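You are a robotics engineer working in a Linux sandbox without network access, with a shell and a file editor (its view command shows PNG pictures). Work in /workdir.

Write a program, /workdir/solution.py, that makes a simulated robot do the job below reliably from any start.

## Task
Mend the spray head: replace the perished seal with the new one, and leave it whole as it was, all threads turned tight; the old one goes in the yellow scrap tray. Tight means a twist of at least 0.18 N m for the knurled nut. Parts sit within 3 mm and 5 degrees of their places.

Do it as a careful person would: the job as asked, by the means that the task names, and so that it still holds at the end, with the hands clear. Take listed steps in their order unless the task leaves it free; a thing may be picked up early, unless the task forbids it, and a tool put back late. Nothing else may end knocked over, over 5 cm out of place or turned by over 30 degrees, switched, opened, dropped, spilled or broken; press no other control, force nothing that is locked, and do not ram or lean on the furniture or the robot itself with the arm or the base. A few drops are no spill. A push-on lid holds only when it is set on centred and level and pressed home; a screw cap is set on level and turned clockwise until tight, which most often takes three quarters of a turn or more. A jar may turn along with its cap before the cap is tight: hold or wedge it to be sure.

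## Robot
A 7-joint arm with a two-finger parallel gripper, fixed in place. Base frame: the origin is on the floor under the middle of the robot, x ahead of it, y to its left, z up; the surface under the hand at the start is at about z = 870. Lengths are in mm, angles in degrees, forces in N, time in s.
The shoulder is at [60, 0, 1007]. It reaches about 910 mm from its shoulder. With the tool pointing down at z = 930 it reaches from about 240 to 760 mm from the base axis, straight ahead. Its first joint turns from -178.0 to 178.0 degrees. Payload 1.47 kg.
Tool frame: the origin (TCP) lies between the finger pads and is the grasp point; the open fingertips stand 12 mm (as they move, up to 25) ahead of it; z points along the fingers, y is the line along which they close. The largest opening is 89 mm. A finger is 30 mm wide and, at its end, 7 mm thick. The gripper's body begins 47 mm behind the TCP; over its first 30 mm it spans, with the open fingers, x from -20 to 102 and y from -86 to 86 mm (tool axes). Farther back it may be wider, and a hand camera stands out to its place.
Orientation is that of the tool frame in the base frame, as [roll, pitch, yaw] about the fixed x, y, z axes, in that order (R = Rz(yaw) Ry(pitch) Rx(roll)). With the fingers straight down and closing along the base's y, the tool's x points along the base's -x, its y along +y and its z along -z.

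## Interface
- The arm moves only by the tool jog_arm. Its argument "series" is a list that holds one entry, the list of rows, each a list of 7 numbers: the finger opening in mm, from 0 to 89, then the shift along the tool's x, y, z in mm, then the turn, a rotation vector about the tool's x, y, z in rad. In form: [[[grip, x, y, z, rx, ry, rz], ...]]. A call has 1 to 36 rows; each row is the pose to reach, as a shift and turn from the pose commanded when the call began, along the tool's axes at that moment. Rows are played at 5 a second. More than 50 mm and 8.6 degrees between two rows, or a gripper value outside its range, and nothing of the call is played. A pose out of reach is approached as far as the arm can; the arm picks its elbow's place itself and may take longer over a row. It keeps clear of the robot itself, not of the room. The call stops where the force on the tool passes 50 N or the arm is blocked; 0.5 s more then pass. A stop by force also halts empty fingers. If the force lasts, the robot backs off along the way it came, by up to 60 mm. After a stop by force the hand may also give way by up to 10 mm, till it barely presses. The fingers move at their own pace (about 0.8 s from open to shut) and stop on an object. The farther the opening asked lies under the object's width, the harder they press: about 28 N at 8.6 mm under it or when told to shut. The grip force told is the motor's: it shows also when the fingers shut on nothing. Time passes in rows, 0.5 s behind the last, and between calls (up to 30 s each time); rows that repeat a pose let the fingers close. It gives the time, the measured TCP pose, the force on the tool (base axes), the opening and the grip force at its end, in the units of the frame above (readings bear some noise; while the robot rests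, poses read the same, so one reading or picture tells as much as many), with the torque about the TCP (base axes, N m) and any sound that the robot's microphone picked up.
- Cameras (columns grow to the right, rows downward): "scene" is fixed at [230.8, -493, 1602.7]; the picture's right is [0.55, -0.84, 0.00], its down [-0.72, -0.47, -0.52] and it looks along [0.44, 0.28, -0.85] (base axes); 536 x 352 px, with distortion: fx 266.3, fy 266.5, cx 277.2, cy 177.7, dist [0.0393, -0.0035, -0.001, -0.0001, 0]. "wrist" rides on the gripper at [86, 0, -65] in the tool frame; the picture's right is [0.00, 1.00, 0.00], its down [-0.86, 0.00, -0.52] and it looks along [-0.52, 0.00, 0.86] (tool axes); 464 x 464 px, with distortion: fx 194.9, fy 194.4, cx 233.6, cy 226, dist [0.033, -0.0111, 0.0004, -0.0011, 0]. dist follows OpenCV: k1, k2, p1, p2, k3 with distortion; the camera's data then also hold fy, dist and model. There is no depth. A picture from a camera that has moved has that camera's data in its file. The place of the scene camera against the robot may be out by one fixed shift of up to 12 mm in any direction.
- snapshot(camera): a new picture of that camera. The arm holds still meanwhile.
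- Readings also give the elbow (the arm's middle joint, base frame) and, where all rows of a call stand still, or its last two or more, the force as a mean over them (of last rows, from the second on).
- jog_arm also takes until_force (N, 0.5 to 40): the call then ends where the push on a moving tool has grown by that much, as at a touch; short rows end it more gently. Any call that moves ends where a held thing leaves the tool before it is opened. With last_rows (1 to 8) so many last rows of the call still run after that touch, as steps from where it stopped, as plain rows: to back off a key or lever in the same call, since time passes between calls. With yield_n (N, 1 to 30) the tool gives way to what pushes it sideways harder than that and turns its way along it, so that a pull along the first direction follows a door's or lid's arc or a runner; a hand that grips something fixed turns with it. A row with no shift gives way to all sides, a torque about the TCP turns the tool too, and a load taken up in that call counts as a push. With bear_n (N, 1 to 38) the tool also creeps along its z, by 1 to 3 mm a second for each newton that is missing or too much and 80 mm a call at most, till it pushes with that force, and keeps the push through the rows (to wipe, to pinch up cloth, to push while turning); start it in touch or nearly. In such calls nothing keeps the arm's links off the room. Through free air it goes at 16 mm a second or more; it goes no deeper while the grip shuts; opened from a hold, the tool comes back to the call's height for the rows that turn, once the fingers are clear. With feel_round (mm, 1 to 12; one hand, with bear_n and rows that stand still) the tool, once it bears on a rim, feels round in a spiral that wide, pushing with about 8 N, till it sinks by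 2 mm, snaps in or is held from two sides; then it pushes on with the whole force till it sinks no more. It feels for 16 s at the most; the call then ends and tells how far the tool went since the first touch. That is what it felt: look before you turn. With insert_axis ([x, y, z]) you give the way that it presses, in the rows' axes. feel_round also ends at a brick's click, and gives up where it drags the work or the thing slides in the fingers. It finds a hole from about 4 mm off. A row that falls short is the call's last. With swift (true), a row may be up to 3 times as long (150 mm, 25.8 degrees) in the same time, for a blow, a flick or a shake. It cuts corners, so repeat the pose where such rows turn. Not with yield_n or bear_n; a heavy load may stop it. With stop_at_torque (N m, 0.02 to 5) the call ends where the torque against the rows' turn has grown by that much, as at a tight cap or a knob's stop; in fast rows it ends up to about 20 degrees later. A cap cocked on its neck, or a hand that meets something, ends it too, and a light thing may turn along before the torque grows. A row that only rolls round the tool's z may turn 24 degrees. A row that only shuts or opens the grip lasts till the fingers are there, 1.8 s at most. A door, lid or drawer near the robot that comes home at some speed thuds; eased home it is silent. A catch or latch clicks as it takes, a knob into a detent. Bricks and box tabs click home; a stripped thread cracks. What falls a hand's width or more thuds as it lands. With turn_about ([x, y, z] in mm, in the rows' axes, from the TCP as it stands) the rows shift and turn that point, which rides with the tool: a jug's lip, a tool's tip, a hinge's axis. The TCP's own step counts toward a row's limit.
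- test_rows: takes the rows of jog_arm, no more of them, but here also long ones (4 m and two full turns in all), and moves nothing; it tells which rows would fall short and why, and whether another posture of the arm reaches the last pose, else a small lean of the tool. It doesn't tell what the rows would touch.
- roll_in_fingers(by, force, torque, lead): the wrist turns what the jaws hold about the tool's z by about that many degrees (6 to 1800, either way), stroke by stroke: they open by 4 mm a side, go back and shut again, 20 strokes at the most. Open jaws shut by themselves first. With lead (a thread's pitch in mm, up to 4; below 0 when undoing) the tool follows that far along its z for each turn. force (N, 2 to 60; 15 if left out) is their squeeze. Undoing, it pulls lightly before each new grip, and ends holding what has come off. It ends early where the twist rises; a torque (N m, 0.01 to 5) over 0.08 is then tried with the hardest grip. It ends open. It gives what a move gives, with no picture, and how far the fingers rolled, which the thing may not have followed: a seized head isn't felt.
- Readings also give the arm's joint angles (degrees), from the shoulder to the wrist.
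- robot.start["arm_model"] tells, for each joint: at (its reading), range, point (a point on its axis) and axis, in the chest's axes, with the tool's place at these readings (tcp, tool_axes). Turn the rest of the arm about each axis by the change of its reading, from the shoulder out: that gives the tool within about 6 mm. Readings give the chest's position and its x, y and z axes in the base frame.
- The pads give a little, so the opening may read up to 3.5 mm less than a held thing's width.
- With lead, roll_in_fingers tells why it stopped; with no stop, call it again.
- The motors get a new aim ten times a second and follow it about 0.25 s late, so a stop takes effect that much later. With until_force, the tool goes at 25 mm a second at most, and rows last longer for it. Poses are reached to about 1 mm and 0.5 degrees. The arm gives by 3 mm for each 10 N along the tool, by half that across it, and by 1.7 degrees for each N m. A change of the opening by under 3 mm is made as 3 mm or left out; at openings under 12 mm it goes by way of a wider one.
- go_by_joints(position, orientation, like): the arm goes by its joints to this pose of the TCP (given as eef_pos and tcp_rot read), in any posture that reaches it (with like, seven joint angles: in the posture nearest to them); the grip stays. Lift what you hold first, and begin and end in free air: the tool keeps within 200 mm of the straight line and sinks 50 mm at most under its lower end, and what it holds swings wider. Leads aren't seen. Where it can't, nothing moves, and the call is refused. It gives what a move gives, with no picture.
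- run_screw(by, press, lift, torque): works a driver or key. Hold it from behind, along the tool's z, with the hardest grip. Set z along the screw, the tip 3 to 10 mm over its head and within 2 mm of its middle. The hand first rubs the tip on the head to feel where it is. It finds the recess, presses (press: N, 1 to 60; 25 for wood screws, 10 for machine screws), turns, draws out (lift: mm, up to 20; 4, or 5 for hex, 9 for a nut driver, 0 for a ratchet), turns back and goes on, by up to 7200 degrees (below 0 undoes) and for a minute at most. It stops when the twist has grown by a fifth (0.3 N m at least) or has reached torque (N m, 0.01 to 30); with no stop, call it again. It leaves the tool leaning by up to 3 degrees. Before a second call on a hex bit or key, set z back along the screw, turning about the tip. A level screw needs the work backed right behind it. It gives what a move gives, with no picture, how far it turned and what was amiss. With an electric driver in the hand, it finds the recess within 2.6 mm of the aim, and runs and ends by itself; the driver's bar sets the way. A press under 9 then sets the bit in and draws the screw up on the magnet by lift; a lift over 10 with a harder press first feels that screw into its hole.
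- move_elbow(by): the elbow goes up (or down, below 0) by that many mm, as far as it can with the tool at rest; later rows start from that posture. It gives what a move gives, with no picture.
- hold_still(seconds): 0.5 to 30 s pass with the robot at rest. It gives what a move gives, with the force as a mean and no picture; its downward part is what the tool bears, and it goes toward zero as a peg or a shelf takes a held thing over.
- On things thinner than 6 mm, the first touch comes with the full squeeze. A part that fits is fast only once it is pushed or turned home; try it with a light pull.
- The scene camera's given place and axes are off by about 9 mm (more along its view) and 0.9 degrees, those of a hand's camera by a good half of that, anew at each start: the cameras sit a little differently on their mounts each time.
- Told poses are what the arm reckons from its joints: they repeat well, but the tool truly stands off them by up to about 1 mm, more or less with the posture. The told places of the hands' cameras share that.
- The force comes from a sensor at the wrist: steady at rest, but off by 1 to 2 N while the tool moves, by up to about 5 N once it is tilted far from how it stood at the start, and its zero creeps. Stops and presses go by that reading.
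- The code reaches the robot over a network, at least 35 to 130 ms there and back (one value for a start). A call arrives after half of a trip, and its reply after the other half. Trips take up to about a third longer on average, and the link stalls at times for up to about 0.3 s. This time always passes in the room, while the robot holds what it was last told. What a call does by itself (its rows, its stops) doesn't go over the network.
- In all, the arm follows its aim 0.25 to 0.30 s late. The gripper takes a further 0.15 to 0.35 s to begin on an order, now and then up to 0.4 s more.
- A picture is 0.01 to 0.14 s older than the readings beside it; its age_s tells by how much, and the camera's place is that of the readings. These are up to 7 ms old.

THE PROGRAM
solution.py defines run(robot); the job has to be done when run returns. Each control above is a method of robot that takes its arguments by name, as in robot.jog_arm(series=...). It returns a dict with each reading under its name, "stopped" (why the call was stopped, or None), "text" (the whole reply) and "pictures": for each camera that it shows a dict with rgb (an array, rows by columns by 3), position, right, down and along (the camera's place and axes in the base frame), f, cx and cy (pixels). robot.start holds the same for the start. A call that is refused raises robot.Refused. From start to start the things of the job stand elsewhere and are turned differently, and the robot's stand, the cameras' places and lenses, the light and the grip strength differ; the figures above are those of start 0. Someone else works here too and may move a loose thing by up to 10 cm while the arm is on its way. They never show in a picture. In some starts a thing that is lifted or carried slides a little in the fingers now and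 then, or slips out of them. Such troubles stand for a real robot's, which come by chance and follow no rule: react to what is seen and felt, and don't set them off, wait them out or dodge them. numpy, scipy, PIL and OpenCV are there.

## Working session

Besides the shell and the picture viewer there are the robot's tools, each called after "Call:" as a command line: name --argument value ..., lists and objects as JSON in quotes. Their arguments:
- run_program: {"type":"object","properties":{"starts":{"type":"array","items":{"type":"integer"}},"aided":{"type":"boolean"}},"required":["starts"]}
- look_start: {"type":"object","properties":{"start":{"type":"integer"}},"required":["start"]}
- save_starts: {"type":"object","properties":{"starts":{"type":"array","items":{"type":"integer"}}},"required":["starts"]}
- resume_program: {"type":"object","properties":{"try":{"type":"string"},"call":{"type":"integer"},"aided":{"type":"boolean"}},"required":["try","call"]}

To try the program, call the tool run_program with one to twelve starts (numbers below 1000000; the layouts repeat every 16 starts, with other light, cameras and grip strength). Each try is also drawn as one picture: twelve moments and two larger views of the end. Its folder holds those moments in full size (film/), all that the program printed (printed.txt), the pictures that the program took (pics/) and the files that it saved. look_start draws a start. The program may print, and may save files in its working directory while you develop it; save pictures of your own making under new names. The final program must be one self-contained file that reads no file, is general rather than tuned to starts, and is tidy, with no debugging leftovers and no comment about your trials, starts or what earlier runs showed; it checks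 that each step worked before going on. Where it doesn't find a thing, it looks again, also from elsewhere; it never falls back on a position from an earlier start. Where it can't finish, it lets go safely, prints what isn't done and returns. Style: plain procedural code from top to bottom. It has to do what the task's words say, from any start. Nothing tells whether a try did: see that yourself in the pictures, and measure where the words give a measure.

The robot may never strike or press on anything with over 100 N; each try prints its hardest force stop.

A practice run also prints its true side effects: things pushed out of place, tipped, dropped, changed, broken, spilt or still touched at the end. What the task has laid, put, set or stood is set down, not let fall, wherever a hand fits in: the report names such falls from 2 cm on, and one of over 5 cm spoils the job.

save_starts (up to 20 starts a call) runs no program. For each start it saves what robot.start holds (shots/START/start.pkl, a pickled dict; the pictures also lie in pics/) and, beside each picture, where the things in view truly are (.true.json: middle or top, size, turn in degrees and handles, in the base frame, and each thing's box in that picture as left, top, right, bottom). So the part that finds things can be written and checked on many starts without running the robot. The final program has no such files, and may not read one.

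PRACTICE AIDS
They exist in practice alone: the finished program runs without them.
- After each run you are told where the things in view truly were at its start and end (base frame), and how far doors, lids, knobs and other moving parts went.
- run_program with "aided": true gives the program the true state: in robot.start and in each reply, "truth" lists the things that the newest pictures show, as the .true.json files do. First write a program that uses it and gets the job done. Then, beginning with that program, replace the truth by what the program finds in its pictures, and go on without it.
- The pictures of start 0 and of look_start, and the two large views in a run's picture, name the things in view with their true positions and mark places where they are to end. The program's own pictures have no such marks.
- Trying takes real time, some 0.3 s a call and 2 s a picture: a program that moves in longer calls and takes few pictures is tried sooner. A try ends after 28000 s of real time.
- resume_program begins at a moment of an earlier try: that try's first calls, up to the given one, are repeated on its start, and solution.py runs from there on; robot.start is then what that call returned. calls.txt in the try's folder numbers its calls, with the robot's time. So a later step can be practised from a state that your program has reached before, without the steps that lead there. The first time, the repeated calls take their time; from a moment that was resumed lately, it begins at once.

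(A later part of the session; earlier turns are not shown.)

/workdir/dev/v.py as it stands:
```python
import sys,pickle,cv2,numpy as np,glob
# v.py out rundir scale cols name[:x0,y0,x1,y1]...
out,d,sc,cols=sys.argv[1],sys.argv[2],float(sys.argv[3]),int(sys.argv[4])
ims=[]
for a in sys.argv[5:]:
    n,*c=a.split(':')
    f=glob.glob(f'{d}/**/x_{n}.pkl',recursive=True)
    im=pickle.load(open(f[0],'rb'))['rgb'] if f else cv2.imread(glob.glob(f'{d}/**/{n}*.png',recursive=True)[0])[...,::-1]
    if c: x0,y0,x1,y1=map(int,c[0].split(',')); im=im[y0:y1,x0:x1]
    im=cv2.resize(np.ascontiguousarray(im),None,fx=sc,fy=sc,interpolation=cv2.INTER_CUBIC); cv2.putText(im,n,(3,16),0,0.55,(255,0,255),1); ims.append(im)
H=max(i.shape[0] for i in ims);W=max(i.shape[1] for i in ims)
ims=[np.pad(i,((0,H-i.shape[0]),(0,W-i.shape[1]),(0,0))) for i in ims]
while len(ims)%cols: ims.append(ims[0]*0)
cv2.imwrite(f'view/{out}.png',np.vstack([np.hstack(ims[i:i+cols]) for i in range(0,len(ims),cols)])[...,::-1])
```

```bash
cd /workdir; ls runs/004_start2 runs/004_start2/pics | head -60; head -c 5000 runs/004_start2/printed.txt | cut -c1-700; python3 dev/v.py a runs/004_start2 2 2 a1 a2 a3 a5;  python3 dev/v.py b runs/004_start2 1.2 3 g60 g30 g0 a4 a6 a3s
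```

```text
runs/004_start2:
calls.txt
film
film.png
pics
printed.txt
solution.py
x_a0.pkl
x_a1.pkl
x_a1s.pkl
x_a2.pkl
x_a3.pkl
x_a3s.pkl
x_a4.pkl
x_a5.pkl
x_a6.pkl
x_a7.pkl
x_g0.pkl
x_g15.pkl
x_g30.pkl
x_g60.pkl

runs/004_start2/pics:
000_scene.json
000_scene.png
000_wrist.json
000_wrist.png
002_wrist.json
002_wrist.png
004_wrist.json
004_wrist.png
005_scene.json
005_scene.png
007_wrist.json
007_wrist.png
009_wrist.json
009_wrist.png
011_wrist.json
011_wrist.png
014_wrist.json
014_wrist.png
016_wrist.json
016_wrist.png
018_wrist.json
018_wrist.png
019_scene.json
019_scene.png
023_wrist.json
023_wrist.png
026_wrist.json
026_wrist.png
030_wrist.json
030_wrist.png
032_wrist.json
032_wrist.png
['spray head', 'new seal', 'spray plate', 'guard ring', 'knurled nut', 'yellow scrap tray', 'steel parts dish', 'scrap tray', 'urn plug fuse drawer', 'peeler hose tail drawer', 'urn control knob drawer', 'laundry table foot drawer', 'urn tap aerator drawer', 'repair board', 'laundry control knob drawer']
jog_arm  t 2.4 p [503.0, 15.3, 1130.6] [-180.0, -0.1, 179.8] F [-0.1, -0.2, 0.1] T [0.04, -0.02, 0.01] gap 88.8 0.0 stop None {"joints allow a turn about the tool's z of": [0.0, -350.0]}
t: 2.4
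eef_pos: [503.0, 15.3, 1130.6]
tcp_rot: [-180.0, -0.1, 179.8]
ft_force: [-0.1, -0.2, 0.1]
wrist_torque: [0.04, -0.02, 0.01]
finger_gap: 88.8
grip_force: 0.0
joint angles: [-57.2, -9.8, 53.1, 96.0, 7.7, 90.0, 175.6]
elbow: [85.0, 38.0, 1300.9]
joints allow a turn about the tool's z of: [0.0, -350.0]
chest position: [0.0, -0.1, 1007.0]
chest axes: [[1.0, 0.0, 0.0], [0.0, 1.0, 0.0], [0.0, 0.0, 1.0]]
dict_keys(['stopped', 'text', 't', 'eef_pos', 'tcp_rot', 'ft_force', 'wrist_torque', 'finger_gap', 'grip_force', 'joint angles', 'elbow', "joints allow a turn about the tool's z of", 'chest position', 'chest axes', 'truth', 'pictures']) []
taken
dict_keys(['stopped', 'text', 'taken', 'truth', 'pictures'])
jog_arm  t 4.0 p [553.1, 16.1, 1030.2] [-179.9, -0.1, -179.7] F [0.0, -0.6, 0.0] T [0.07, -0.01, 0.01] gap 88.8 0.0 stop None {"joints allow a turn about the tool's z of": [30.0, -350.0]}
jog_arm  t 5.1 p [562.9, 17.1, 1004.0] [-179.9, 0.2, 179.9] F [0.1, 0.1, 0.0] T [-0.01, 0.01, 0.0] gap 88.8 0.0 stop None {"joints allow a turn about the tool's z of": [30.0, -350.0]}
jog_arm  t 6.6 p [563.1, 16.1, 1030.5] [-179.9, 0.2, 179.9] F [-0.2, 0.2, -0.4] T [-0.03, -0.03, 0.0] gap 59.9 0.1 stop None {'mean force': [-0.29, -0.03, 0.2], "joints allow a turn about the tool's z of": [30.0, -350.0]}
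jog_arm  t 8.2 p [563.2, 16.1, 1030.4] [179.9, -0.3, 179.9] F [-0.2, 0.0, 0.0] T [0.01, -0.04, -0.01] gap 30.0 0.0 stop None {'mean force': [-0.06, -0.03, -0.02], "joints allow a turn about the tool's z of": [30.0, -350.0]}
jog_arm  t 9.7 p [562.7, 15.6, 1028.7] [179.8, 0.3, -179.8] F [0.2, 0.0, 0.0] T [0.0, 0.02, 0.0] gap 14.8 0.0 stop None {'mean force': [-0.02, -0.07, 0.0], "joints allow a turn about the tool's z of": [30.0, -350.0]}
jog_arm  t 11.2 p [563.4, 16.3, 1030.5] [179.7, -0.2, -179.8] F [0.1, -0.2, -0.1] T [0.03, 0.01, 0.0] gap 0.0 22.0 stop None {'mean force': [0.06, -0.03, 0.0], "joints allow a turn about the tool's z of": [30.0, -350.0]}
jog_arm  t 13.1 p [502.7, 15.8, 980.5] [-179.9, 35.2, 179.7] F [0.1, 0.5, -0.3] T [-0.05, -0.03, -0.04] gap 88.5 0.1 stop None {"joints allow a turn about the tool's z of": [40.0, -360.0]}
jog_arm  t 14.6 p [503.5, 16.3, 1029.6] [-179.8, 20.1, -179.7] F [0.5, 0.2, 0.1] T [-0.03, 0.05, -0.01] gap 88.5 0.0 stop None {"joints allow a turn about the tool's z of": [40.0, -360.0]}
jog_arm  t 16.0 p [569.8, -88.4, 1030.5] [179.8, -0.4, 179.9] F [0.3, 0.3, 0.3] T [-0.05, 0.02, 0.01] gap 88.5 0.1 stop None {"joints allow a turn about the tool's z of": [40.0, -340.0]}
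jog_arm  t 17.4 p [580.0, -88.8, 939.2] [-179.6, 0.1, -179.9] F [0.1, 0.1, 0.5] T [-0.01, 0.01, 0.0] gap 88.5 0.1 stop None {"joints allow a turn about the tool's z of": [40.0, -340.0]}
jog_arm  t 19.1 p [540.2, -87.2, 925.1] [179.8, 35.2, 179.8] F [0.5, 0.2, 0.2] T [-0.02, 0.07, 0.0] gap 88.5 0.0 stop None {"joints allow a turn about the tool's z of": [60.0, -310.0]}
jog_arm  t 21.0 p [440.0, -88.7, 1100.3] [-179.8, 0.0, -180.0] F [0.0, -0.1, -0.5] T [0.01, 0.02, -0.02] gap 88.5 0.1 stop None {"joints allow a turn about the tool's z of": [70.0, -340.0]}
jog_arm  t 24.6 p [329.9, 330.6, 1102.3] [179.8, 19.8, 179.9] F [0.2, -0.5, 0.2] T [0.08, 0.04, 0.01] gap 88.5 0.1 stop None {"joints allow a turn about the tool's z of": [0.0, -50.0]}
jog_arm  t 25.8 p [340.6, 348.1, 1082.4] [179.9, 19.8, 179.9] F [-0.2, 0.4, -0.1] T [-0.05, -0.04, -0.01] gap 88.5 0.1 stop None {'out of reach, approached as far as the arm can': 'row 2 (row 2: joint 7 at its end (1 is at the shoulder); short by 26.0 mm and 0.0 degrees)', "joints allow a turn about the tool's z of": [0.0, -350.0]}
```

View /workdir/view/a.png

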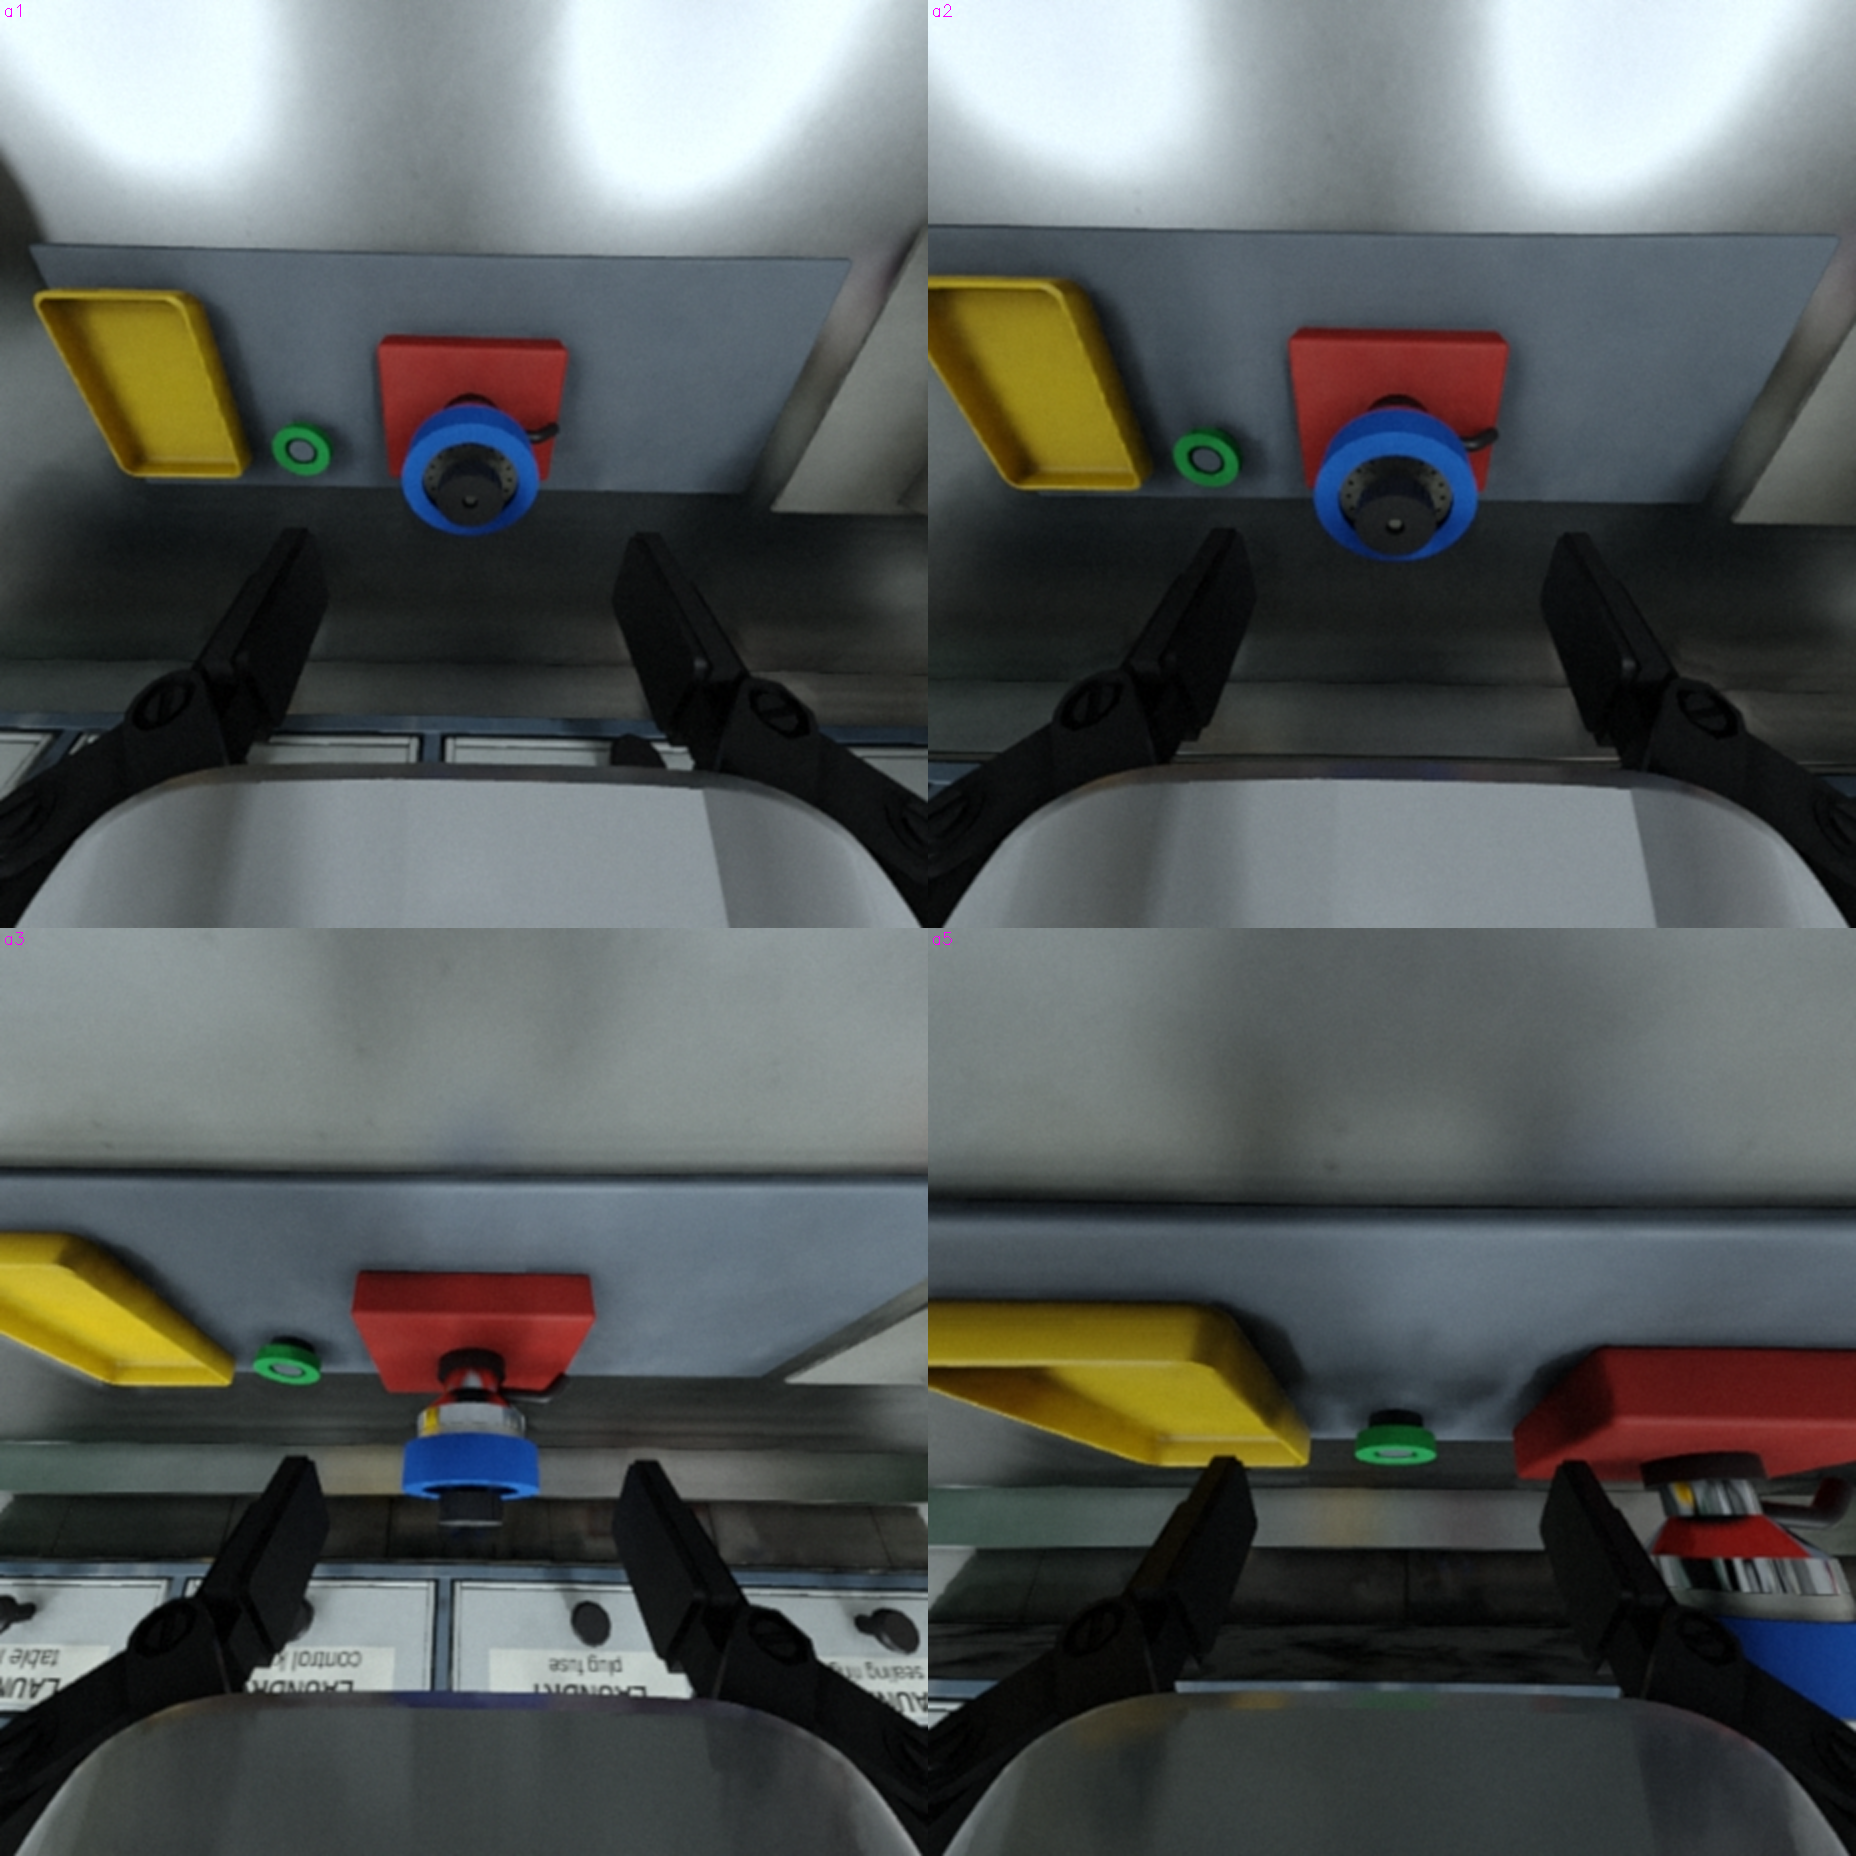

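View /workdir/view/b.png

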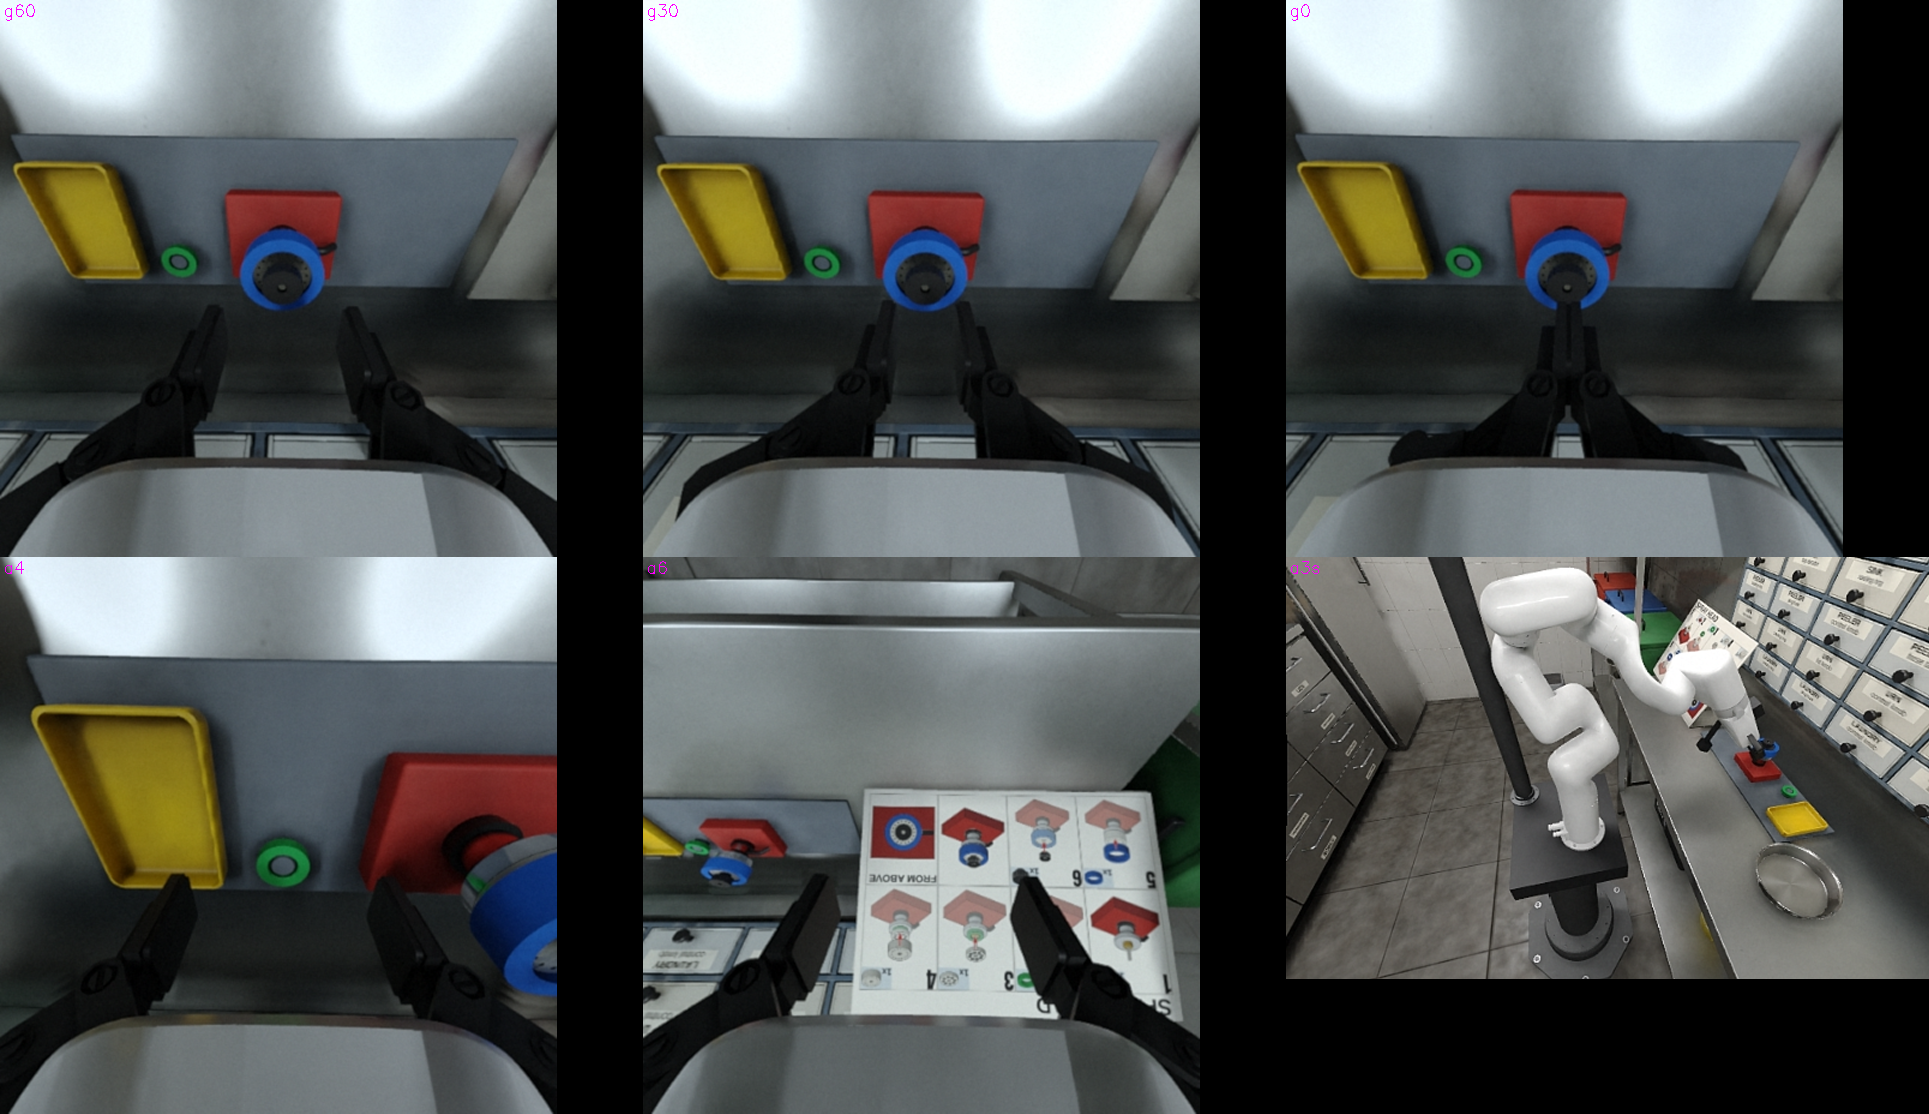

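```bash
cd /workdir; cat > dev/lib0.py <<'E'
import numpy as np, cv2, pickle, json
from scipy.spatial.transform import Rotation as Ro
np.set_printoptions(suppress=True,precision=2,linewidth=200)
class S: pass
G=S()
def init(robot):
    G.robot=robot; G.last=robot.start; G.grip=89.0; G.n=0; G.truth={}; G.log=open('log.txt','w')
    G.cmd=pose()
    tr(robot.start)
def P(*a): print(*a,file=G.log,flush=True)
def tr(r):
    t=r.get('truth')
    if t:
        for x in t: G.truth[x['name']]=x
def pose(r=None):
    r=r or G.last
    return np.array(r['eef_pos'],float),Ro.from_euler('xyz',r['tcp_rot'],degrees=True).as_matrix()
def down(yaw,tilt=0):
    return Ro.from_euler('z',yaw,degrees=True).as_matrix()@Ro.from_euler('y',tilt,degrees=True).as_matrix()@np.diag([1.,-1,-1])
def tip(g): return 12+np.sqrt(55**2-(g/2-9)**2)-42.04
def show(tag,r):
    p,R=pose(r)
    P(tag,'t',r['t'],r['eef_pos'],r['tcp_rot'],'e',(p-G.cmd[0]).round(1),np.degrees(Ro.from_matrix(R@G.cmd[1].T).as_rotvec()).round(1),'F',r['ft_force'],'T',r['wrist_torque'],'g',r['finger_gap'],r['grip_force'],'J7',r['joint angles'][6],r['stopped'] or '',{k:v for k,v in r.items() if k not in('t','eef_pos','tcp_rot','ft_force','wrist_torque','finger_gap','grip_force','stopped','text','pictures','truth','joint angles','elbow','chest position','chest axes','scene','wrist','arm_model',"joints allow a turn about the tool's z of")} or '')
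def call(name,tag='',**k):
    r=getattr(G.robot,name)(**k); G.last=r; tr(r); show(name+' '+tag,r)
    if name!='hold_still': G.cmd=pose()
    return r
def jog(rows,tag='',**k):
    r=G.robot.jog_arm(series=[[list(map(float,r)) for r in rows]],**k); G.last=r; tr(r)
    p0,R0=G.cmd; l=np.array(rows[-1],float); G.grip=l[0]
    G.cmd=(p0+R0@l[1:4],R0@Ro.from_rotvec(l[4:]).as_matrix())
    show(tag,r)
    if r['stopped'] or 'bear_n' in k or 'yield_n' in k: G.cmd=pose()
    return r
def move(p=None,R=None,grip=None,step=35,astep=7,hold=0,tag='move',**k):
    p0,R0=G.cmd
    p=p0 if p is None else np.array(p,float); R=R0 if R is None else R
    if grip is not None: G.grip=grip
    d=R0.T@(p-p0); w=Ro.from_matrix(R0.T@R).as_rotvec()
    n=int(max(1,np.ceil(np.linalg.norm(d)/step),np.ceil(np.degrees(np.linalg.norm(w))/astep)))
    rows=[[G.grip,*(d*i/n),*(w*i/n)] for i in range(1,n+1)]
    rows+= [rows[-1]]*hold
    return jog(rows,tag,**k)
def rel(d,**k): return move(G.cmd[0]+d,**k)
def snap(name,cam='wrist',names=()):
    r=G.robot.snapshot(camera=cam); tr(r)
    pic=r['pictures'][cam]
    d=dict(pic); d['eef_pos']=G.last['eef_pos']; d['tcp_rot']=G.last['tcp_rot']; d['gap']=G.last['finger_gap']; d['truth']=r.get('truth')
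    pickle.dump(d,open(f'x_{name}.pkl','wb'))
    for t in r.get('truth') or []:
        if any(n in t['name'] for n in names): P('     ',name,t['name'],t.get('centre'),t.get('size'),t.get('yaw'),t.get('tilt'),t.get('foot_top_z'),{k:v for k,v in t.items() if k not in('name','centre','size','yaw','tilt','foot_top_z','box')} or '')
    return r
E
cat > dev/e2.py <<'E'
def run(robot):
    init(robot)
    h=np.array(G.truth['spray head']['centre'],float); s=np.array(G.truth['new seal']['centre'],float)
    R=down(200)
    move([430,-100,1000],R)
    for g in (89,59,34,10):
        move([430,-100,870+tip(g)+6],R,grip=g,hold=3)
        r=rel([0,0,-12],step=1,until_force=3,tag=f'touch {g} {tip(g):.1f}')
        call('hold_still',seconds=0.5)
        rel([0,0,10])
    move([430,-100,1040],R,grip=40)
    move([h[0],h[1],1040],R)
    move([h[0],h[1],991],R,step=15)
    for i in range(3): rel([0.3,0,0])
    for i in range(3): rel([-0.3,0,0])
    snap('b0',names=['nut','head'])
    for i in range(6):
        move(grip=0,tag='shut')
        a=np.radians(-5)
        for j in range(4 if i==0 else 0): jog([[0,0,0,0,0,0,a/2],[0,0,0,0,0,0,a]],'turn5')
        a=np.radians(-40 if i==0 else -60)
        jog([[0,0,0,0,0,0,a*k/4] for k in range(1,5)],'turn')
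        snap(f'b{i+1}',names=['nut','head'])
        move(grip=36,tag='open')
        move(R=R,astep=20)
E
cat dev/lib0.py dev/e2.py > solution.py
```

```text
(no output)
```

Call:
run_program --starts '[2]' --aided true

```text
start 2: the program ran to its end; ended at 72 s after 61 calls; force stops 0; side effects: none; picture: runs/005_start2/film.png
truly, at the start (base frame, mm): spray head middle [563.0, 16.0, 926.0], turned -91.0 degrees; new seal middle [590.0, -88.0, 891.0], turned -90.0 degrees; spray plate middle [563.0, 16.0, 950.0], turned -91.0 degrees; guard ring middle [563.0, 16.0, 955.0], turned -91.0 degrees; knurled nut middle [563.0, 16.0, 968.0], turned -91.0 degrees; yellow scrap tray top [555.0, -165.0, 882.0], turned -90.0 degrees; steel parts dish middle [450.0, -300.0, 891.0], turned -90.0 degrees; scrap tray middle [555.0, -165.0, 887.0], turned -90.0 degrees; urn plug fuse drawer middle [770.0, -270.0, 1115.0], slid to 0.0 (shut 0.0, open 135.0); peeler hose tail drawer middle [770.0, -90.0, 1200.0], slid to 0.0 (shut 0.0, open 135.0); urn control knob drawer middle [770.0, -90.0, 1115.0], slid to -0.0 (shut 0.0, open 135.0); laundry table foot drawer middle [770.0, -270.0, 1030.0], slid to 0.0 (shut 0.0, open 135.0); urn tap aerator drawer middle [770.0, -450.0, 1115.0], slid to 0.0 (shut 0.0, open 135.0); repair board middle [555.0, 0.0, 882.0], turned -90.0 degrees; laundry control knob drawer middle [770.0, -90.0, 1030.0], slid to 0.0 (shut 0.0, open 135.0)
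truly, at the end (base frame, mm): spray head middle [562.0, 17.0, 926.0], turned -91.0 degrees; new seal middle [590.0, -88.0, 891.0], turned -90.0 degrees; spray plate middle [562.0, 17.0, 950.0], turned -89.0 degrees; guard ring middle [562.0, 17.0, 955.0], turned -89.0 degrees; knurled nut middle [562.0, 17.0, 969.0], turned -88.0 degrees; yellow scrap tray top [555.0, -165.0, 882.0], turned -90.0 degrees; repair board middle [555.0, 0.0, 882.0], turned -90.0 degrees; scrap tray middle [555.0, -165.0, 887.0], turned -90.0 degrees; laundry plug fuse drawer middle [770.0, 90.0, 1030.0], slid to -0.0 (shut 0.0, open 135.0); laundry control knob drawer middle [770.0, -90.0, 1030.0], slid to 0.0 (shut 0.0, open 135.0); urn lid knob drawer middle [770.0, 90.0, 1115.0], slid to 0.0 (shut 0.0, open 135.0); urn control knob drawer middle [770.0, -90.0, 1115.0], slid to -0.0 (shut 0.0, open 135.0); peeler control knob drawer middle [770.0, 90.0, 1200.0], slid to 0.0 (shut 0.0, open 135.0); peeler hose tail drawer middle [770.0, -90.0, 1200.0], slid to 0.0 (shut 0.0, open 135.0); laundry sealing ring drawer middle [770.0, 270.0, 1030.0], slid to 0.0 (shut 0.0, open 135.0); steel parts dish middle [450.0, -300.0, 891.0], turned -90.0 degrees
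truly, parts that move: urn plug fuse drawer slides from 0 (shut) to 135 (open) mm: 0 at the start, 0 to 0 on the way, 0 at the end; peeler hose tail drawer slides from 0 (shut) to 135 (open) mm: 0 at the start, 0 to 0 on the way, 0 at the end; urn control knob drawer slides from 0 (shut) to 135 (open) mm: -0 at the start, -0 to -0 on the way, -0 at the end; laundry table foot drawer slides from 0 (shut) to 135 (open) mm: 0 at the start, 0 to 0 on the way, 0 at the end; urn tap aerator drawer slides from 0 (shut) to 135 (open) mm: 0 at the start, 0 to 0 on the way, 0 at the end; laundry control knob drawer slides from 0 (shut) to 135 (open) mm: 0 at the start, 0 to 0 on the way, 0 at the end; laundry plug fuse drawer slides from 0 (shut) to 135 (open) mm: -0 at the start, -0 to -0 on the way, -0 at the end; urn lid knob drawer slides from 0 (shut) to 135 (open) mm: 0 at the start, 0 to 0 on the way, 0 at the end
```

```bash
cd /workdir; cat $(ls -d runs/* | tail -1)/log.txt
```

```text
move t 2.2 [430.4, -99.3, 1000.2] [-179.9, 0.1, -160.0] e [0.4 0.7 0.2] [-0.1 -0.1 -0. ] F [0.1, -0.1, 0.2] T [0.02, 0.0, 0.0] g 88.8 0.1 J7 142.0  
move t 4.2 [430.0, -99.7, 887.9] [-179.9, 0.1, -160.0] e [ 0.   0.3 -0.1] [-0.1 -0.1 -0. ] F [-0.1, 0.1, -0.1] T [-0.01, 0.0, 0.0] g 88.8 0.1 J7 142.7  {'mean force': [0.17, -0.06, -0.29]}
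touch 89 12.0 t 6.4 [430.5, -99.9, 882.0] [-180.0, 0.1, -160.0] e [0.5 0.1 6. ] [ 0.  -0.1  0. ] F [-0.2, -0.1, 0.3] T [0.02, 0.01, 0.01] g 88.8 0.2 J7 142.8 stopped in row 8: the force on the tool changed by as much as was asked; the commanded pose now lies on the row's line, as far along as the tool got {'stopped in row 8': "the force on the tool changed by as much as was asked; the commanded pose now lies on the row's line, as far along as the tool got"}
hold_still  t 7.5 [430.6, -99.9, 882.1] [-179.9, 0.1, -160.0] e [0.1 0.  0.1] [-0.1 -0.  -0. ] F [-0.3, 0.0, 0.0] T [0.01, -0.04, 0.0] g 88.8 0.0 J7 142.9  {'mean force': [-0.06, -0.01, 0.13]}
move t 8.4 [430.0, -99.7, 891.6] [-179.9, 0.1, -160.0] e [-0.5  0.2 -0.4] [-0.1 -0.  -0. ] F [-0.1, -0.3, -0.1] T [0.05, -0.03, 0.0] g 88.8 0.0 J7 142.7  
move t 9.8 [429.7, -99.7, 896.6] [-179.9, 0.1, -160.0] e [-0.3  0.3 -0.4] [-0.1 -0.1 -0. ] F [0.0, -0.3, 0.2] T [0.04, -0.01, -0.01] g 58.8 0.0 J7 142.6  {'mean force': [-0.04, -0.09, 0.01]}
touch 59 21.0 t 12.0 [429.8, -99.6, 891.0] [-180.0, 0.1, -160.0] e [-0.2  0.4  6. ] [ 0.  -0.1  0. ] F [-0.1, 0.2, 0.3] T [0.0, 0.02, 0.0] g 58.8 0.6 J7 142.7 stopped in row 8: the force on the tool changed by as much as was asked; the commanded pose now lies on the row's line, as far along as the tool got {'stopped in row 8': "the force on the tool changed by as much as was asked; the commanded pose now lies on the row's line, as far along as the tool got"}
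hold_still  t 13.1 [429.9, -99.7, 891.1] [-180.0, 0.1, -160.0] e [ 0.1 -0.1  0.1] [0. 0. 0.] F [-0.1, 0.2, 0.0] T [-0.02, 0.0, 0.0] g 58.8 0.3 J7 142.7  {'mean force': [-0.16, 0.12, 0.11]}
move t 13.9 [429.3, -99.5, 900.6] [-179.9, 0.2, -160.0] e [-0.5  0.1 -0.4] [-0.1 -0.1 -0. ] F [0.1, 0.0, 0.0] T [0.0, 0.0, 0.0] g 58.8 0.1 J7 142.5  
move t 15.3 [429.9, -99.9, 900.0] [179.9, -0.2, -160.1] e [-0.1  0.1 -0.4] [ 0.   0.2 -0.1] F [0.0, -0.1, 0.0] T [0.02, 0.0, 0.0] g 33.9 0.1 J7 142.7  {'mean force': [-0.06, 0.06, -0.01]}
touch 34 24.4 t 17.5 [430.1, -100.0, 894.2] [179.9, -0.2, -160.1] e [0.1 0.  5.8] [ 0.   0.2 -0.1] F [-0.3, 0.3, 0.5] T [-0.03, 0.0, 0.0] g 33.9 0.1 J7 142.8 stopped in row 8: the force on the tool changed by as much as was asked; the commanded pose now lies on the row's line, as far along as the tool got {'stopped in row 8': "the force on the tool changed by as much as was asked; the commanded pose now lies on the row's line, as far along as the tool got"}
hold_still  t 18.6 [430.3, -100.0, 894.2] [179.9, -0.2, -160.1] e [0.2 0.  0. ] [0. 0. 0.] F [-0.2, 0.2, 0.3] T [-0.02, -0.02, 0.0] g 33.9 0.0 J7 142.8  {'mean force': [-0.21, 0.21, 0.28]}
move t 19.4 [429.8, -99.9, 904.5] [179.9, -0.2, -160.1] e [-0.3  0.1  0.3] [0. 0. 0.] F [0.0, -0.1, -0.1] T [0.01, 0.0, 0.0] g 33.9 0.1 J7 142.6  
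move t 20.8 [429.9, -99.9, 901.0] [179.9, -0.2, -160.1] e [-0.1  0.1  0.2] [ 0.   0.2 -0.1] F [0.1, 0.2, 0.2] T [-0.03, 0.01, 0.0] g 10.1 0.1 J7 142.7  {'mean force': [0.15, 0.05, -0.02]}
touch 10 24.8 t 23.1 [430.3, -100.1, 894.8] [179.9, -0.2, -160.1] e [ 0.3 -0.1  6. ] [ 0.   0.2 -0.1] F [-0.2, 0.0, 0.4] T [0.02, 0.01, 0.0] g 10.1 0.0 J7 142.8 stopped in row 8: the force on the tool changed by as much as was asked; the commanded pose now lies on the row's line, as far along as the tool got {'stopped in row 8': "the force on the tool changed by as much as was asked; the commanded pose now lies on the row's line, as far along as the tool got"}
hold_still  t 24.2 [430.4, -100.1, 894.8] [179.9, -0.2, -160.1] e [0.1 0.  0. ] [0. 0. 0.] F [-0.1, 0.1, 0.1] T [-0.02, 0.0, 0.0] g 10.1 0.0 J7 142.8  {'mean force': [-0.08, 0.1, 0.3]}
move t 25.0 [429.7, -99.8, 904.5] [-179.9, 0.2, -160.1] e [-0.6  0.3 -0.3] [-0.1 -0.4  0. ] F [0.0, 0.1, -0.2] T [-0.01, -0.01, -0.01] g 10.1 0.1 J7 142.5  
move t 26.6 [429.0, -100.2, 1039.8] [-179.9, 0.2, -159.6] e [-1.  -0.2 -0.2] [-0.  -0.2  0.4] F [0.1, -0.1, -0.1] T [0.01, 0.02, 0.0] g 40.0 0.1 J7 141.4  
move t 28.5 [562.2, 16.5, 1040.5] [-179.8, 0.1, -159.6] e [-0.8  0.5  0.5] [-0.2 -0.2  0.4] F [0.0, 0.0, 0.0] T [0.0, -0.01, 0.01] g 40.0 0.0 J7 162.9  
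move t 29.9 [561.7, 17.1, 991.2] [-179.9, 0.2, -159.5] e [-1.3  1.1  0.2] [-0.  -0.2  0.5] F [-0.1, 0.1, 0.1] T [-0.01, -0.01, 0.01] g 40.0 0.0 J7 163.1  
move t 30.7 [561.6, 17.0, 991.5] [-179.8, 0.2, -159.6] e [-1.7  1.   0.5] [-0.1 -0.3  0.4] F [0.1, 0.0, 0.2] T [0.01, 0.01, 0.01] g 40.0 0.1 J7 163.1  
move t 31.5 [562.6, 16.6, 991.6] [-179.8, 0.2, -159.6] e [-1.   0.6  0.6] [-0.1 -0.3  0.4] F [0.0, 0.2, 0.0] T [-0.02, 0.01, 0.0] g 40.0 0.2 J7 163.2  
move t 32.4 [562.5, 16.6, 991.6] [-179.8, 0.2, -159.6] e [-1.4  0.6  0.6] [-0.1 -0.3  0.4] F [0.1, 0.2, 0.0] T [-0.03, 0.02, 0.0] g 40.0 0.1 J7 163.2  
move t 33.2 [562.5, 16.6, 991.6] [-179.8, 0.2, -159.6] e [-1.1  0.6  0.6] [-0.1 -0.3  0.4] F [0.1, 0.1, 0.1] T [0.0, 0.01, 0.0] g 40.0 0.1 J7 163.2  
move t 34.0 [562.5, 16.6, 991.6] [-179.8, 0.2, -159.6] e [-0.8  0.6  0.6] [-0.1 -0.3  0.4] F [0.1, -0.1, -0.3] T [0.03, 0.01, 0.0] g 40.0 0.1 J7 163.2  
move t 34.9 [561.5, 16.9, 991.3] [-179.8, 0.2, -159.6] e [-1.5  0.9  0.3] [-0.1 -0.3  0.4] F [0.3, -0.1, -0.2] T [0.02, 0.04, 0.0] g 40.0 0.0 J7 163.1  
      b0 spray head [563.0, 16.0, 926.0] [100.0, 84.0, 96.0] -91.0 0 [878.0, 974.0] 
      b0 knurled nut [563.0, 16.0, 968.0] [27.0, 27.0, 17.0] -91.0 0 [960.0, 977.0] 
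shut t 36.4 [562.0, 15.9, 991.7] [-179.8, 0.3, -159.7] e [-1.  -0.1  0.7] [-0.1 -0.4  0.3] F [1.2, -2.5, 0.2] T [0.02, -0.04, -0.02] g 26.3 27.2 J7 163.2  {'mean force': [0.74, -1.05, -0.04]}
turn5 t 37.4 [562.1, 15.9, 991.7] [-179.9, 0.2, -154.8] e [-0.9 -0.1  0.7] [-0.  -0.2  0.2] F [-0.6, -2.4, 0.2] T [0.01, 0.0, -0.06] g 26.3 28.1 J7 158.2  
turn5 t 38.4 [562.0, 15.8, 991.7] [-180.0, 0.4, -150.1] e [-1.  -0.2  0.7] [ 0.2 -0.3 -0.1] F [2.3, -2.5, -0.1] T [0.02, 0.13, -0.05] g 26.3 28.3 J7 153.3  
turn5 t 39.4 [562.1, 16.0, 991.7] [-179.8, 0.0, -145.1] e [-0.9  0.   0.7] [-0.2 -0.1 -0.1] F [1.7, -2.9, 0.0] T [-0.03, -0.01, -0.06] g 26.3 27.6 J7 148.6  
turn5 t 40.5 [562.2, 16.0, 991.7] [-179.9, 0.0, -140.0] e [-0.8  0.   0.7] [-0.1 -0.1  0. ] F [2.2, -3.0, -0.3] T [0.04, 0.06, -0.06] g 26.3 27.8 J7 143.6  
turn t 42.0 [562.3, 15.9, 991.8] [-179.8, -0.1, -99.7] e [-0.7 -0.1  0.8] [-0.1 -0.2  0.3] F [2.2, -3.3, 0.1] T [0.02, 0.06, -0.01] g 26.3 27.6 J7 103.3  
      b1 spray head [562.0, 16.0, 926.0] [100.0, 84.0, 96.0] -91.0 0 [878.0, 974.0] 
      b1 knurled nut [562.0, 16.0, 968.0] [27.0, 27.0, 17.0] -30.0 0 [960.0, 977.0] 
open t 43.7 [562.4, 16.0, 991.8] [-179.8, -0.1, -99.7] e [-0.6  0.   0.8] [-0.1 -0.2  0.3] F [0.4, 0.1, -0.3] T [-0.01, 0.05, 0.0] g 35.6 0.0 J7 103.3  {'mean force': [0.1, -0.56, -0.05]}
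move t 45.1 [561.7, 16.4, 991.7] [-179.8, -0.1, -159.9] e [-1.3  0.4  0.7] [-0.2  0.   0.1] F [-0.1, 0.1, 0.1] T [-0.01, -0.02, 0.0] g 35.6 0.0 J7 163.4  
shut t 46.6 [561.9, 16.2, 991.8] [-179.7, -0.1, -159.9] e [-1.1  0.2  0.8] [-0.3 -0.   0.1] F [0.7, -1.2, 0.0] T [0.0, -0.01, -0.02] g 26.3 27.8 J7 163.4  {'mean force': [0.28, -0.43, 0.05]}
turn t 48.0 [562.2, 15.8, 992.0] [-179.7, -0.1, -99.8] e [-0.8 -0.2  1. ] [-0.2 -0.3  0.2] F [2.0, -2.9, 1.6] T [0.04, 0.12, -0.03] g 26.3 28.2 J7 103.2  
      b2 spray head [562.0, 16.0, 926.0] [100.0, 84.0, 96.0] -91.0 0 [878.0, 974.0] 
      b2 knurled nut [562.0, 16.0, 969.0] [27.0, 27.0, 17.0] 30.0 0 [960.0, 977.0] 
open t 49.3 [561.7, 16.6, 991.2] [-179.7, -0.1, -99.6] e [-1.3  0.6  0.2] [-0.1 -0.3  0.4] F [-0.3, 0.2, 0.0] T [-0.03, -0.05, -0.01] g 35.6 0.0 J7 103.1  {'mean force': [0.6, -0.84, 0.42]}
move t 50.5 [561.5, 16.2, 990.9] [-179.9, 0.2, -160.1] e [-1.5  0.2 -0.1] [-0.  -0.2 -0.1] F [-0.1, -0.1, -0.1] T [0.01, -0.02, 0.0] g 35.6 0.0 J7 163.2  
shut t 52.0 [561.5, 16.1, 991.0] [-179.9, 0.3, -160.0] e [-1.5  0.1  0. ] [ 0.  -0.3 -0. ] F [0.4, -1.3, 0.4] T [0.14, 0.09, -0.03] g 26.3 28.5 J7 163.1  {'mean force': [0.26, -0.44, -0.01]}
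turn t 53.4 [562.0, 15.8, 991.2] [-179.8, -0.2, -99.7] e [-1.  -0.2  0.2] [-0.2 -0.2  0.3] F [2.3, -2.7, -0.1] T [-0.03, 0.08, -0.01] g 26.3 27.7 J7 103.1  
      b3 spray head [562.0, 17.0, 926.0] [100.0, 84.0, 96.0] -91.0 0 [878.0, 974.0] 
      b3 knurled nut [562.0, 17.0, 969.0] [27.0, 27.0, 17.0] 91.0 0 [960.0, 977.0] 
open t 54.7 [561.3, 16.8, 991.0] [-179.9, -0.2, -99.7] e [-1.7  0.8  0. ] [-0.2 -0.1  0.3] F [-0.1, 0.0, -0.1] T [0.01, -0.02, 0.0] g 35.6 0.1 J7 103.2  {'mean force': [0.88, -1.08, -0.17]}
move t 55.9 [561.7, 16.4, 991.2] [-179.8, 0.2, -160.0] e [-1.3  0.4  0.2] [-0.1 -0.3 -0. ] F [-0.1, 0.1, 0.1] T [-0.01, -0.03, 0.0] g 35.6 0.2 J7 163.1  
shut t 57.1 [561.9, 16.2, 991.2] [-179.7, 0.2, -159.9] e [-1.1  0.2  0.2] [-0.2 -0.3  0.1] F [0.0, -0.9, 0.0] T [0.04, 0.0, -0.03] g 26.3 27.7 J7 163.0  {'mean force': [0.09, -0.17, -0.08]}
turn t 58.6 [562.2, 15.9, 991.3] [-179.6, 0.0, -99.8] e [-0.8 -0.1  0.3] [-0.1 -0.4  0.2] F [0.6, -0.2, -0.1] T [-0.09, -0.01, 0.02] g 26.3 27.7 J7 102.9  
      b4 spray head [562.0, 17.0, 926.0] [100.0, 84.0, 96.0] -91.0 0 [878.0, 974.0] 
      b4 knurled nut [562.0, 17.0, 969.0] [27.0, 27.0, 17.0] 151.0 0 [960.0, 977.0] 
open t 59.9 [561.9, 16.1, 991.0] [-179.6, -0.1, -99.7] e [-1.1  0.1  0. ] [-0.2 -0.4  0.3] F [0.1, 0.1, 0.0] T [0.0, 0.0, 0.0] g 35.6 0.1 J7 102.9  {'mean force': [0.78, -0.05, -0.2]}
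move t 61.1 [561.7, 15.9, 990.9] [-179.7, 0.3, -160.1] e [-1.3 -0.1 -0.1] [-0.2 -0.4 -0.1] F [-0.4, -0.2, -0.1] T [0.01, -0.06, 0.0] g 35.6 0.0 J7 163.1  
shut t 62.3 [562.0, 16.2, 991.5] [-179.7, 0.3, -159.6] e [-1.   0.2  0.5] [-0.2 -0.4  0.4] F [-0.1, 0.5, 0.4] T [-0.15, -0.07, 0.02] g 26.3 27.7 J7 162.5  {'mean force': [0.17, 0.04, 0.05]}
turn t 63.8 [562.1, 16.1, 991.7] [-179.4, -0.1, -99.5] e [-0.9  0.1  0.7] [-0.2 -0.6  0.5] F [0.2, -0.2, -0.2] T [-0.04, -0.04, 0.02] g 26.3 28.1 J7 102.5  
      b5 spray head [562.0, 17.0, 926.0] [100.0, 84.0, 96.0] -91.0 0 [878.0, 974.0] 
      b5 knurled nut [562.0, 17.0, 969.0] [27.0, 27.0, 17.0] -149.0 0 [961.0, 978.0] 
open t 65.1 [562.3, 16.1, 991.7] [-179.9, -0.1, -99.5] e [-0.7  0.1  0.7] [-0.1 -0.1  0.5] F [0.0, 0.0, 0.0] T [0.0, -0.01, -0.01] g 35.6 0.1 J7 102.5  {'mean force': [-0.04, -0.08, -0.18]}
move t 66.3 [562.2, 16.6, 991.9] [-179.8, 0.0, -159.9] e [-0.8  0.6  0.9] [-0.2 -0.1  0.1] F [0.2, -0.2, -0.1] T [0.03, 0.02, 0.0] g 35.6 0.0 J7 162.8  
shut t 67.5 [562.0, 16.2, 991.7] [-179.8, 0.0, -159.8] e [-1.   0.2  0.7] [-0.2 -0.1  0.2] F [0.0, -0.4, 0.1] T [-0.05, -0.02, -0.03] g 26.3 28.2 J7 162.7  {'mean force': [0.17, -0.31, -0.02]}
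turn t 68.9 [562.0, 16.2, 991.8] [-179.8, 0.0, -99.5] e [-1.   0.2  0.8] [-0.  -0.2  0.5] F [-0.4, -0.5, 2.2] T [0.02, 0.04, 0.01] g 26.3 27.7 J7 102.3  
      b6 spray head [562.0, 17.0, 926.0] [100.0, 84.0, 96.0] -91.0 0 [878.0, 974.0] 
      b6 knurled nut [562.0, 17.0, 969.0] [27.0, 27.0, 17.0] -88.0 0 [961.0, 978.0] 
open t 70.3 [561.4, 16.5, 991.2] [-179.8, 0.0, -99.5] e [-1.6  0.5  0.2] [-0.  -0.2  0.5] F [0.1, 0.2, -0.1] T [-0.02, 0.01, -0.01] g 35.6 0.0 J7 102.4  {'mean force': [0.4, -0.15, 0.58]}
move t 71.5 [561.5, 16.8, 991.3] [-179.7, 0.0, -159.9] e [-1.5  0.8  0.3] [-0.3 -0.1  0.1] F [-0.1, -0.4, 0.0] T [0.06, -0.02, 0.0] g 35.6 0.0 J7 162.7  
```

```bash
cd /workdir; python3 - <<'E'
s=open('dev/lib0.py').read()
s=s.replace("""    if r['stopped'] or 'bear_n' in k or 'yield_n' in k: G.cmd=pose()
""","""    if r['stopped']:
        pts=np.array([[0]*6]+[x[1:] for x in rows],float); p,R=pose(); m=np.r_[R0.T@(p-p0),Ro.from_matrix(R0.T@R).as_rotvec()]
        c=np.concatenate([a+(b-a)*np.linspace(0,1,41)[:,None] for a,b in zip(pts[:-1],pts[1:])])
        l=c[np.argmin((((c-m)*[1,1,1,100,100,100])**2).sum(1))]
        G.cmd=(p0+R0@l[:3],R0@Ro.from_rotvec(l[3:]).as_matrix())
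    if 'bear_n' in k or 'yield_n' in k: G.cmd=pose()
""")
s=s.replace("r['stopped'] or '',{k:v for k,v in r.items() if k not in(","(r['stopped'] or '')[:60],{k:v for k,v in r.items() if not k.startswith('stopped in') and k not in(")
open('dev/lib0.py','w').write(s)
E
cat > dev/e3.py <<'E'
def run(robot):
    init(robot)
    G.grip=36
    h=np.array([562,16.2,991.5])
    R=down(200)
    move(h,R)
    snap('c0',names=['nut','head'])
    r=call('roll_in_fingers',by=-180,lead=-1.0); P(r['text'])
    snap('c1',names=['nut','head'])
    for i in range(4):
        r=call('roll_in_fingers',by=-720,lead=-1.0); P(r['text'].split('grip_force')[1][-400:])
        snap(f'c{i+2}',names=['nut','head','plate','ring'])
        if r['grip_force']>3: break
E
cat dev/lib0.py dev/e3.py > solution.py; tail -3 runs/005_start2/calls.txt | cut -c1-200
```

```text
59 69.0 s snapshot
60 70.3 s jog_arm
61 71.5 s jog_arm
```

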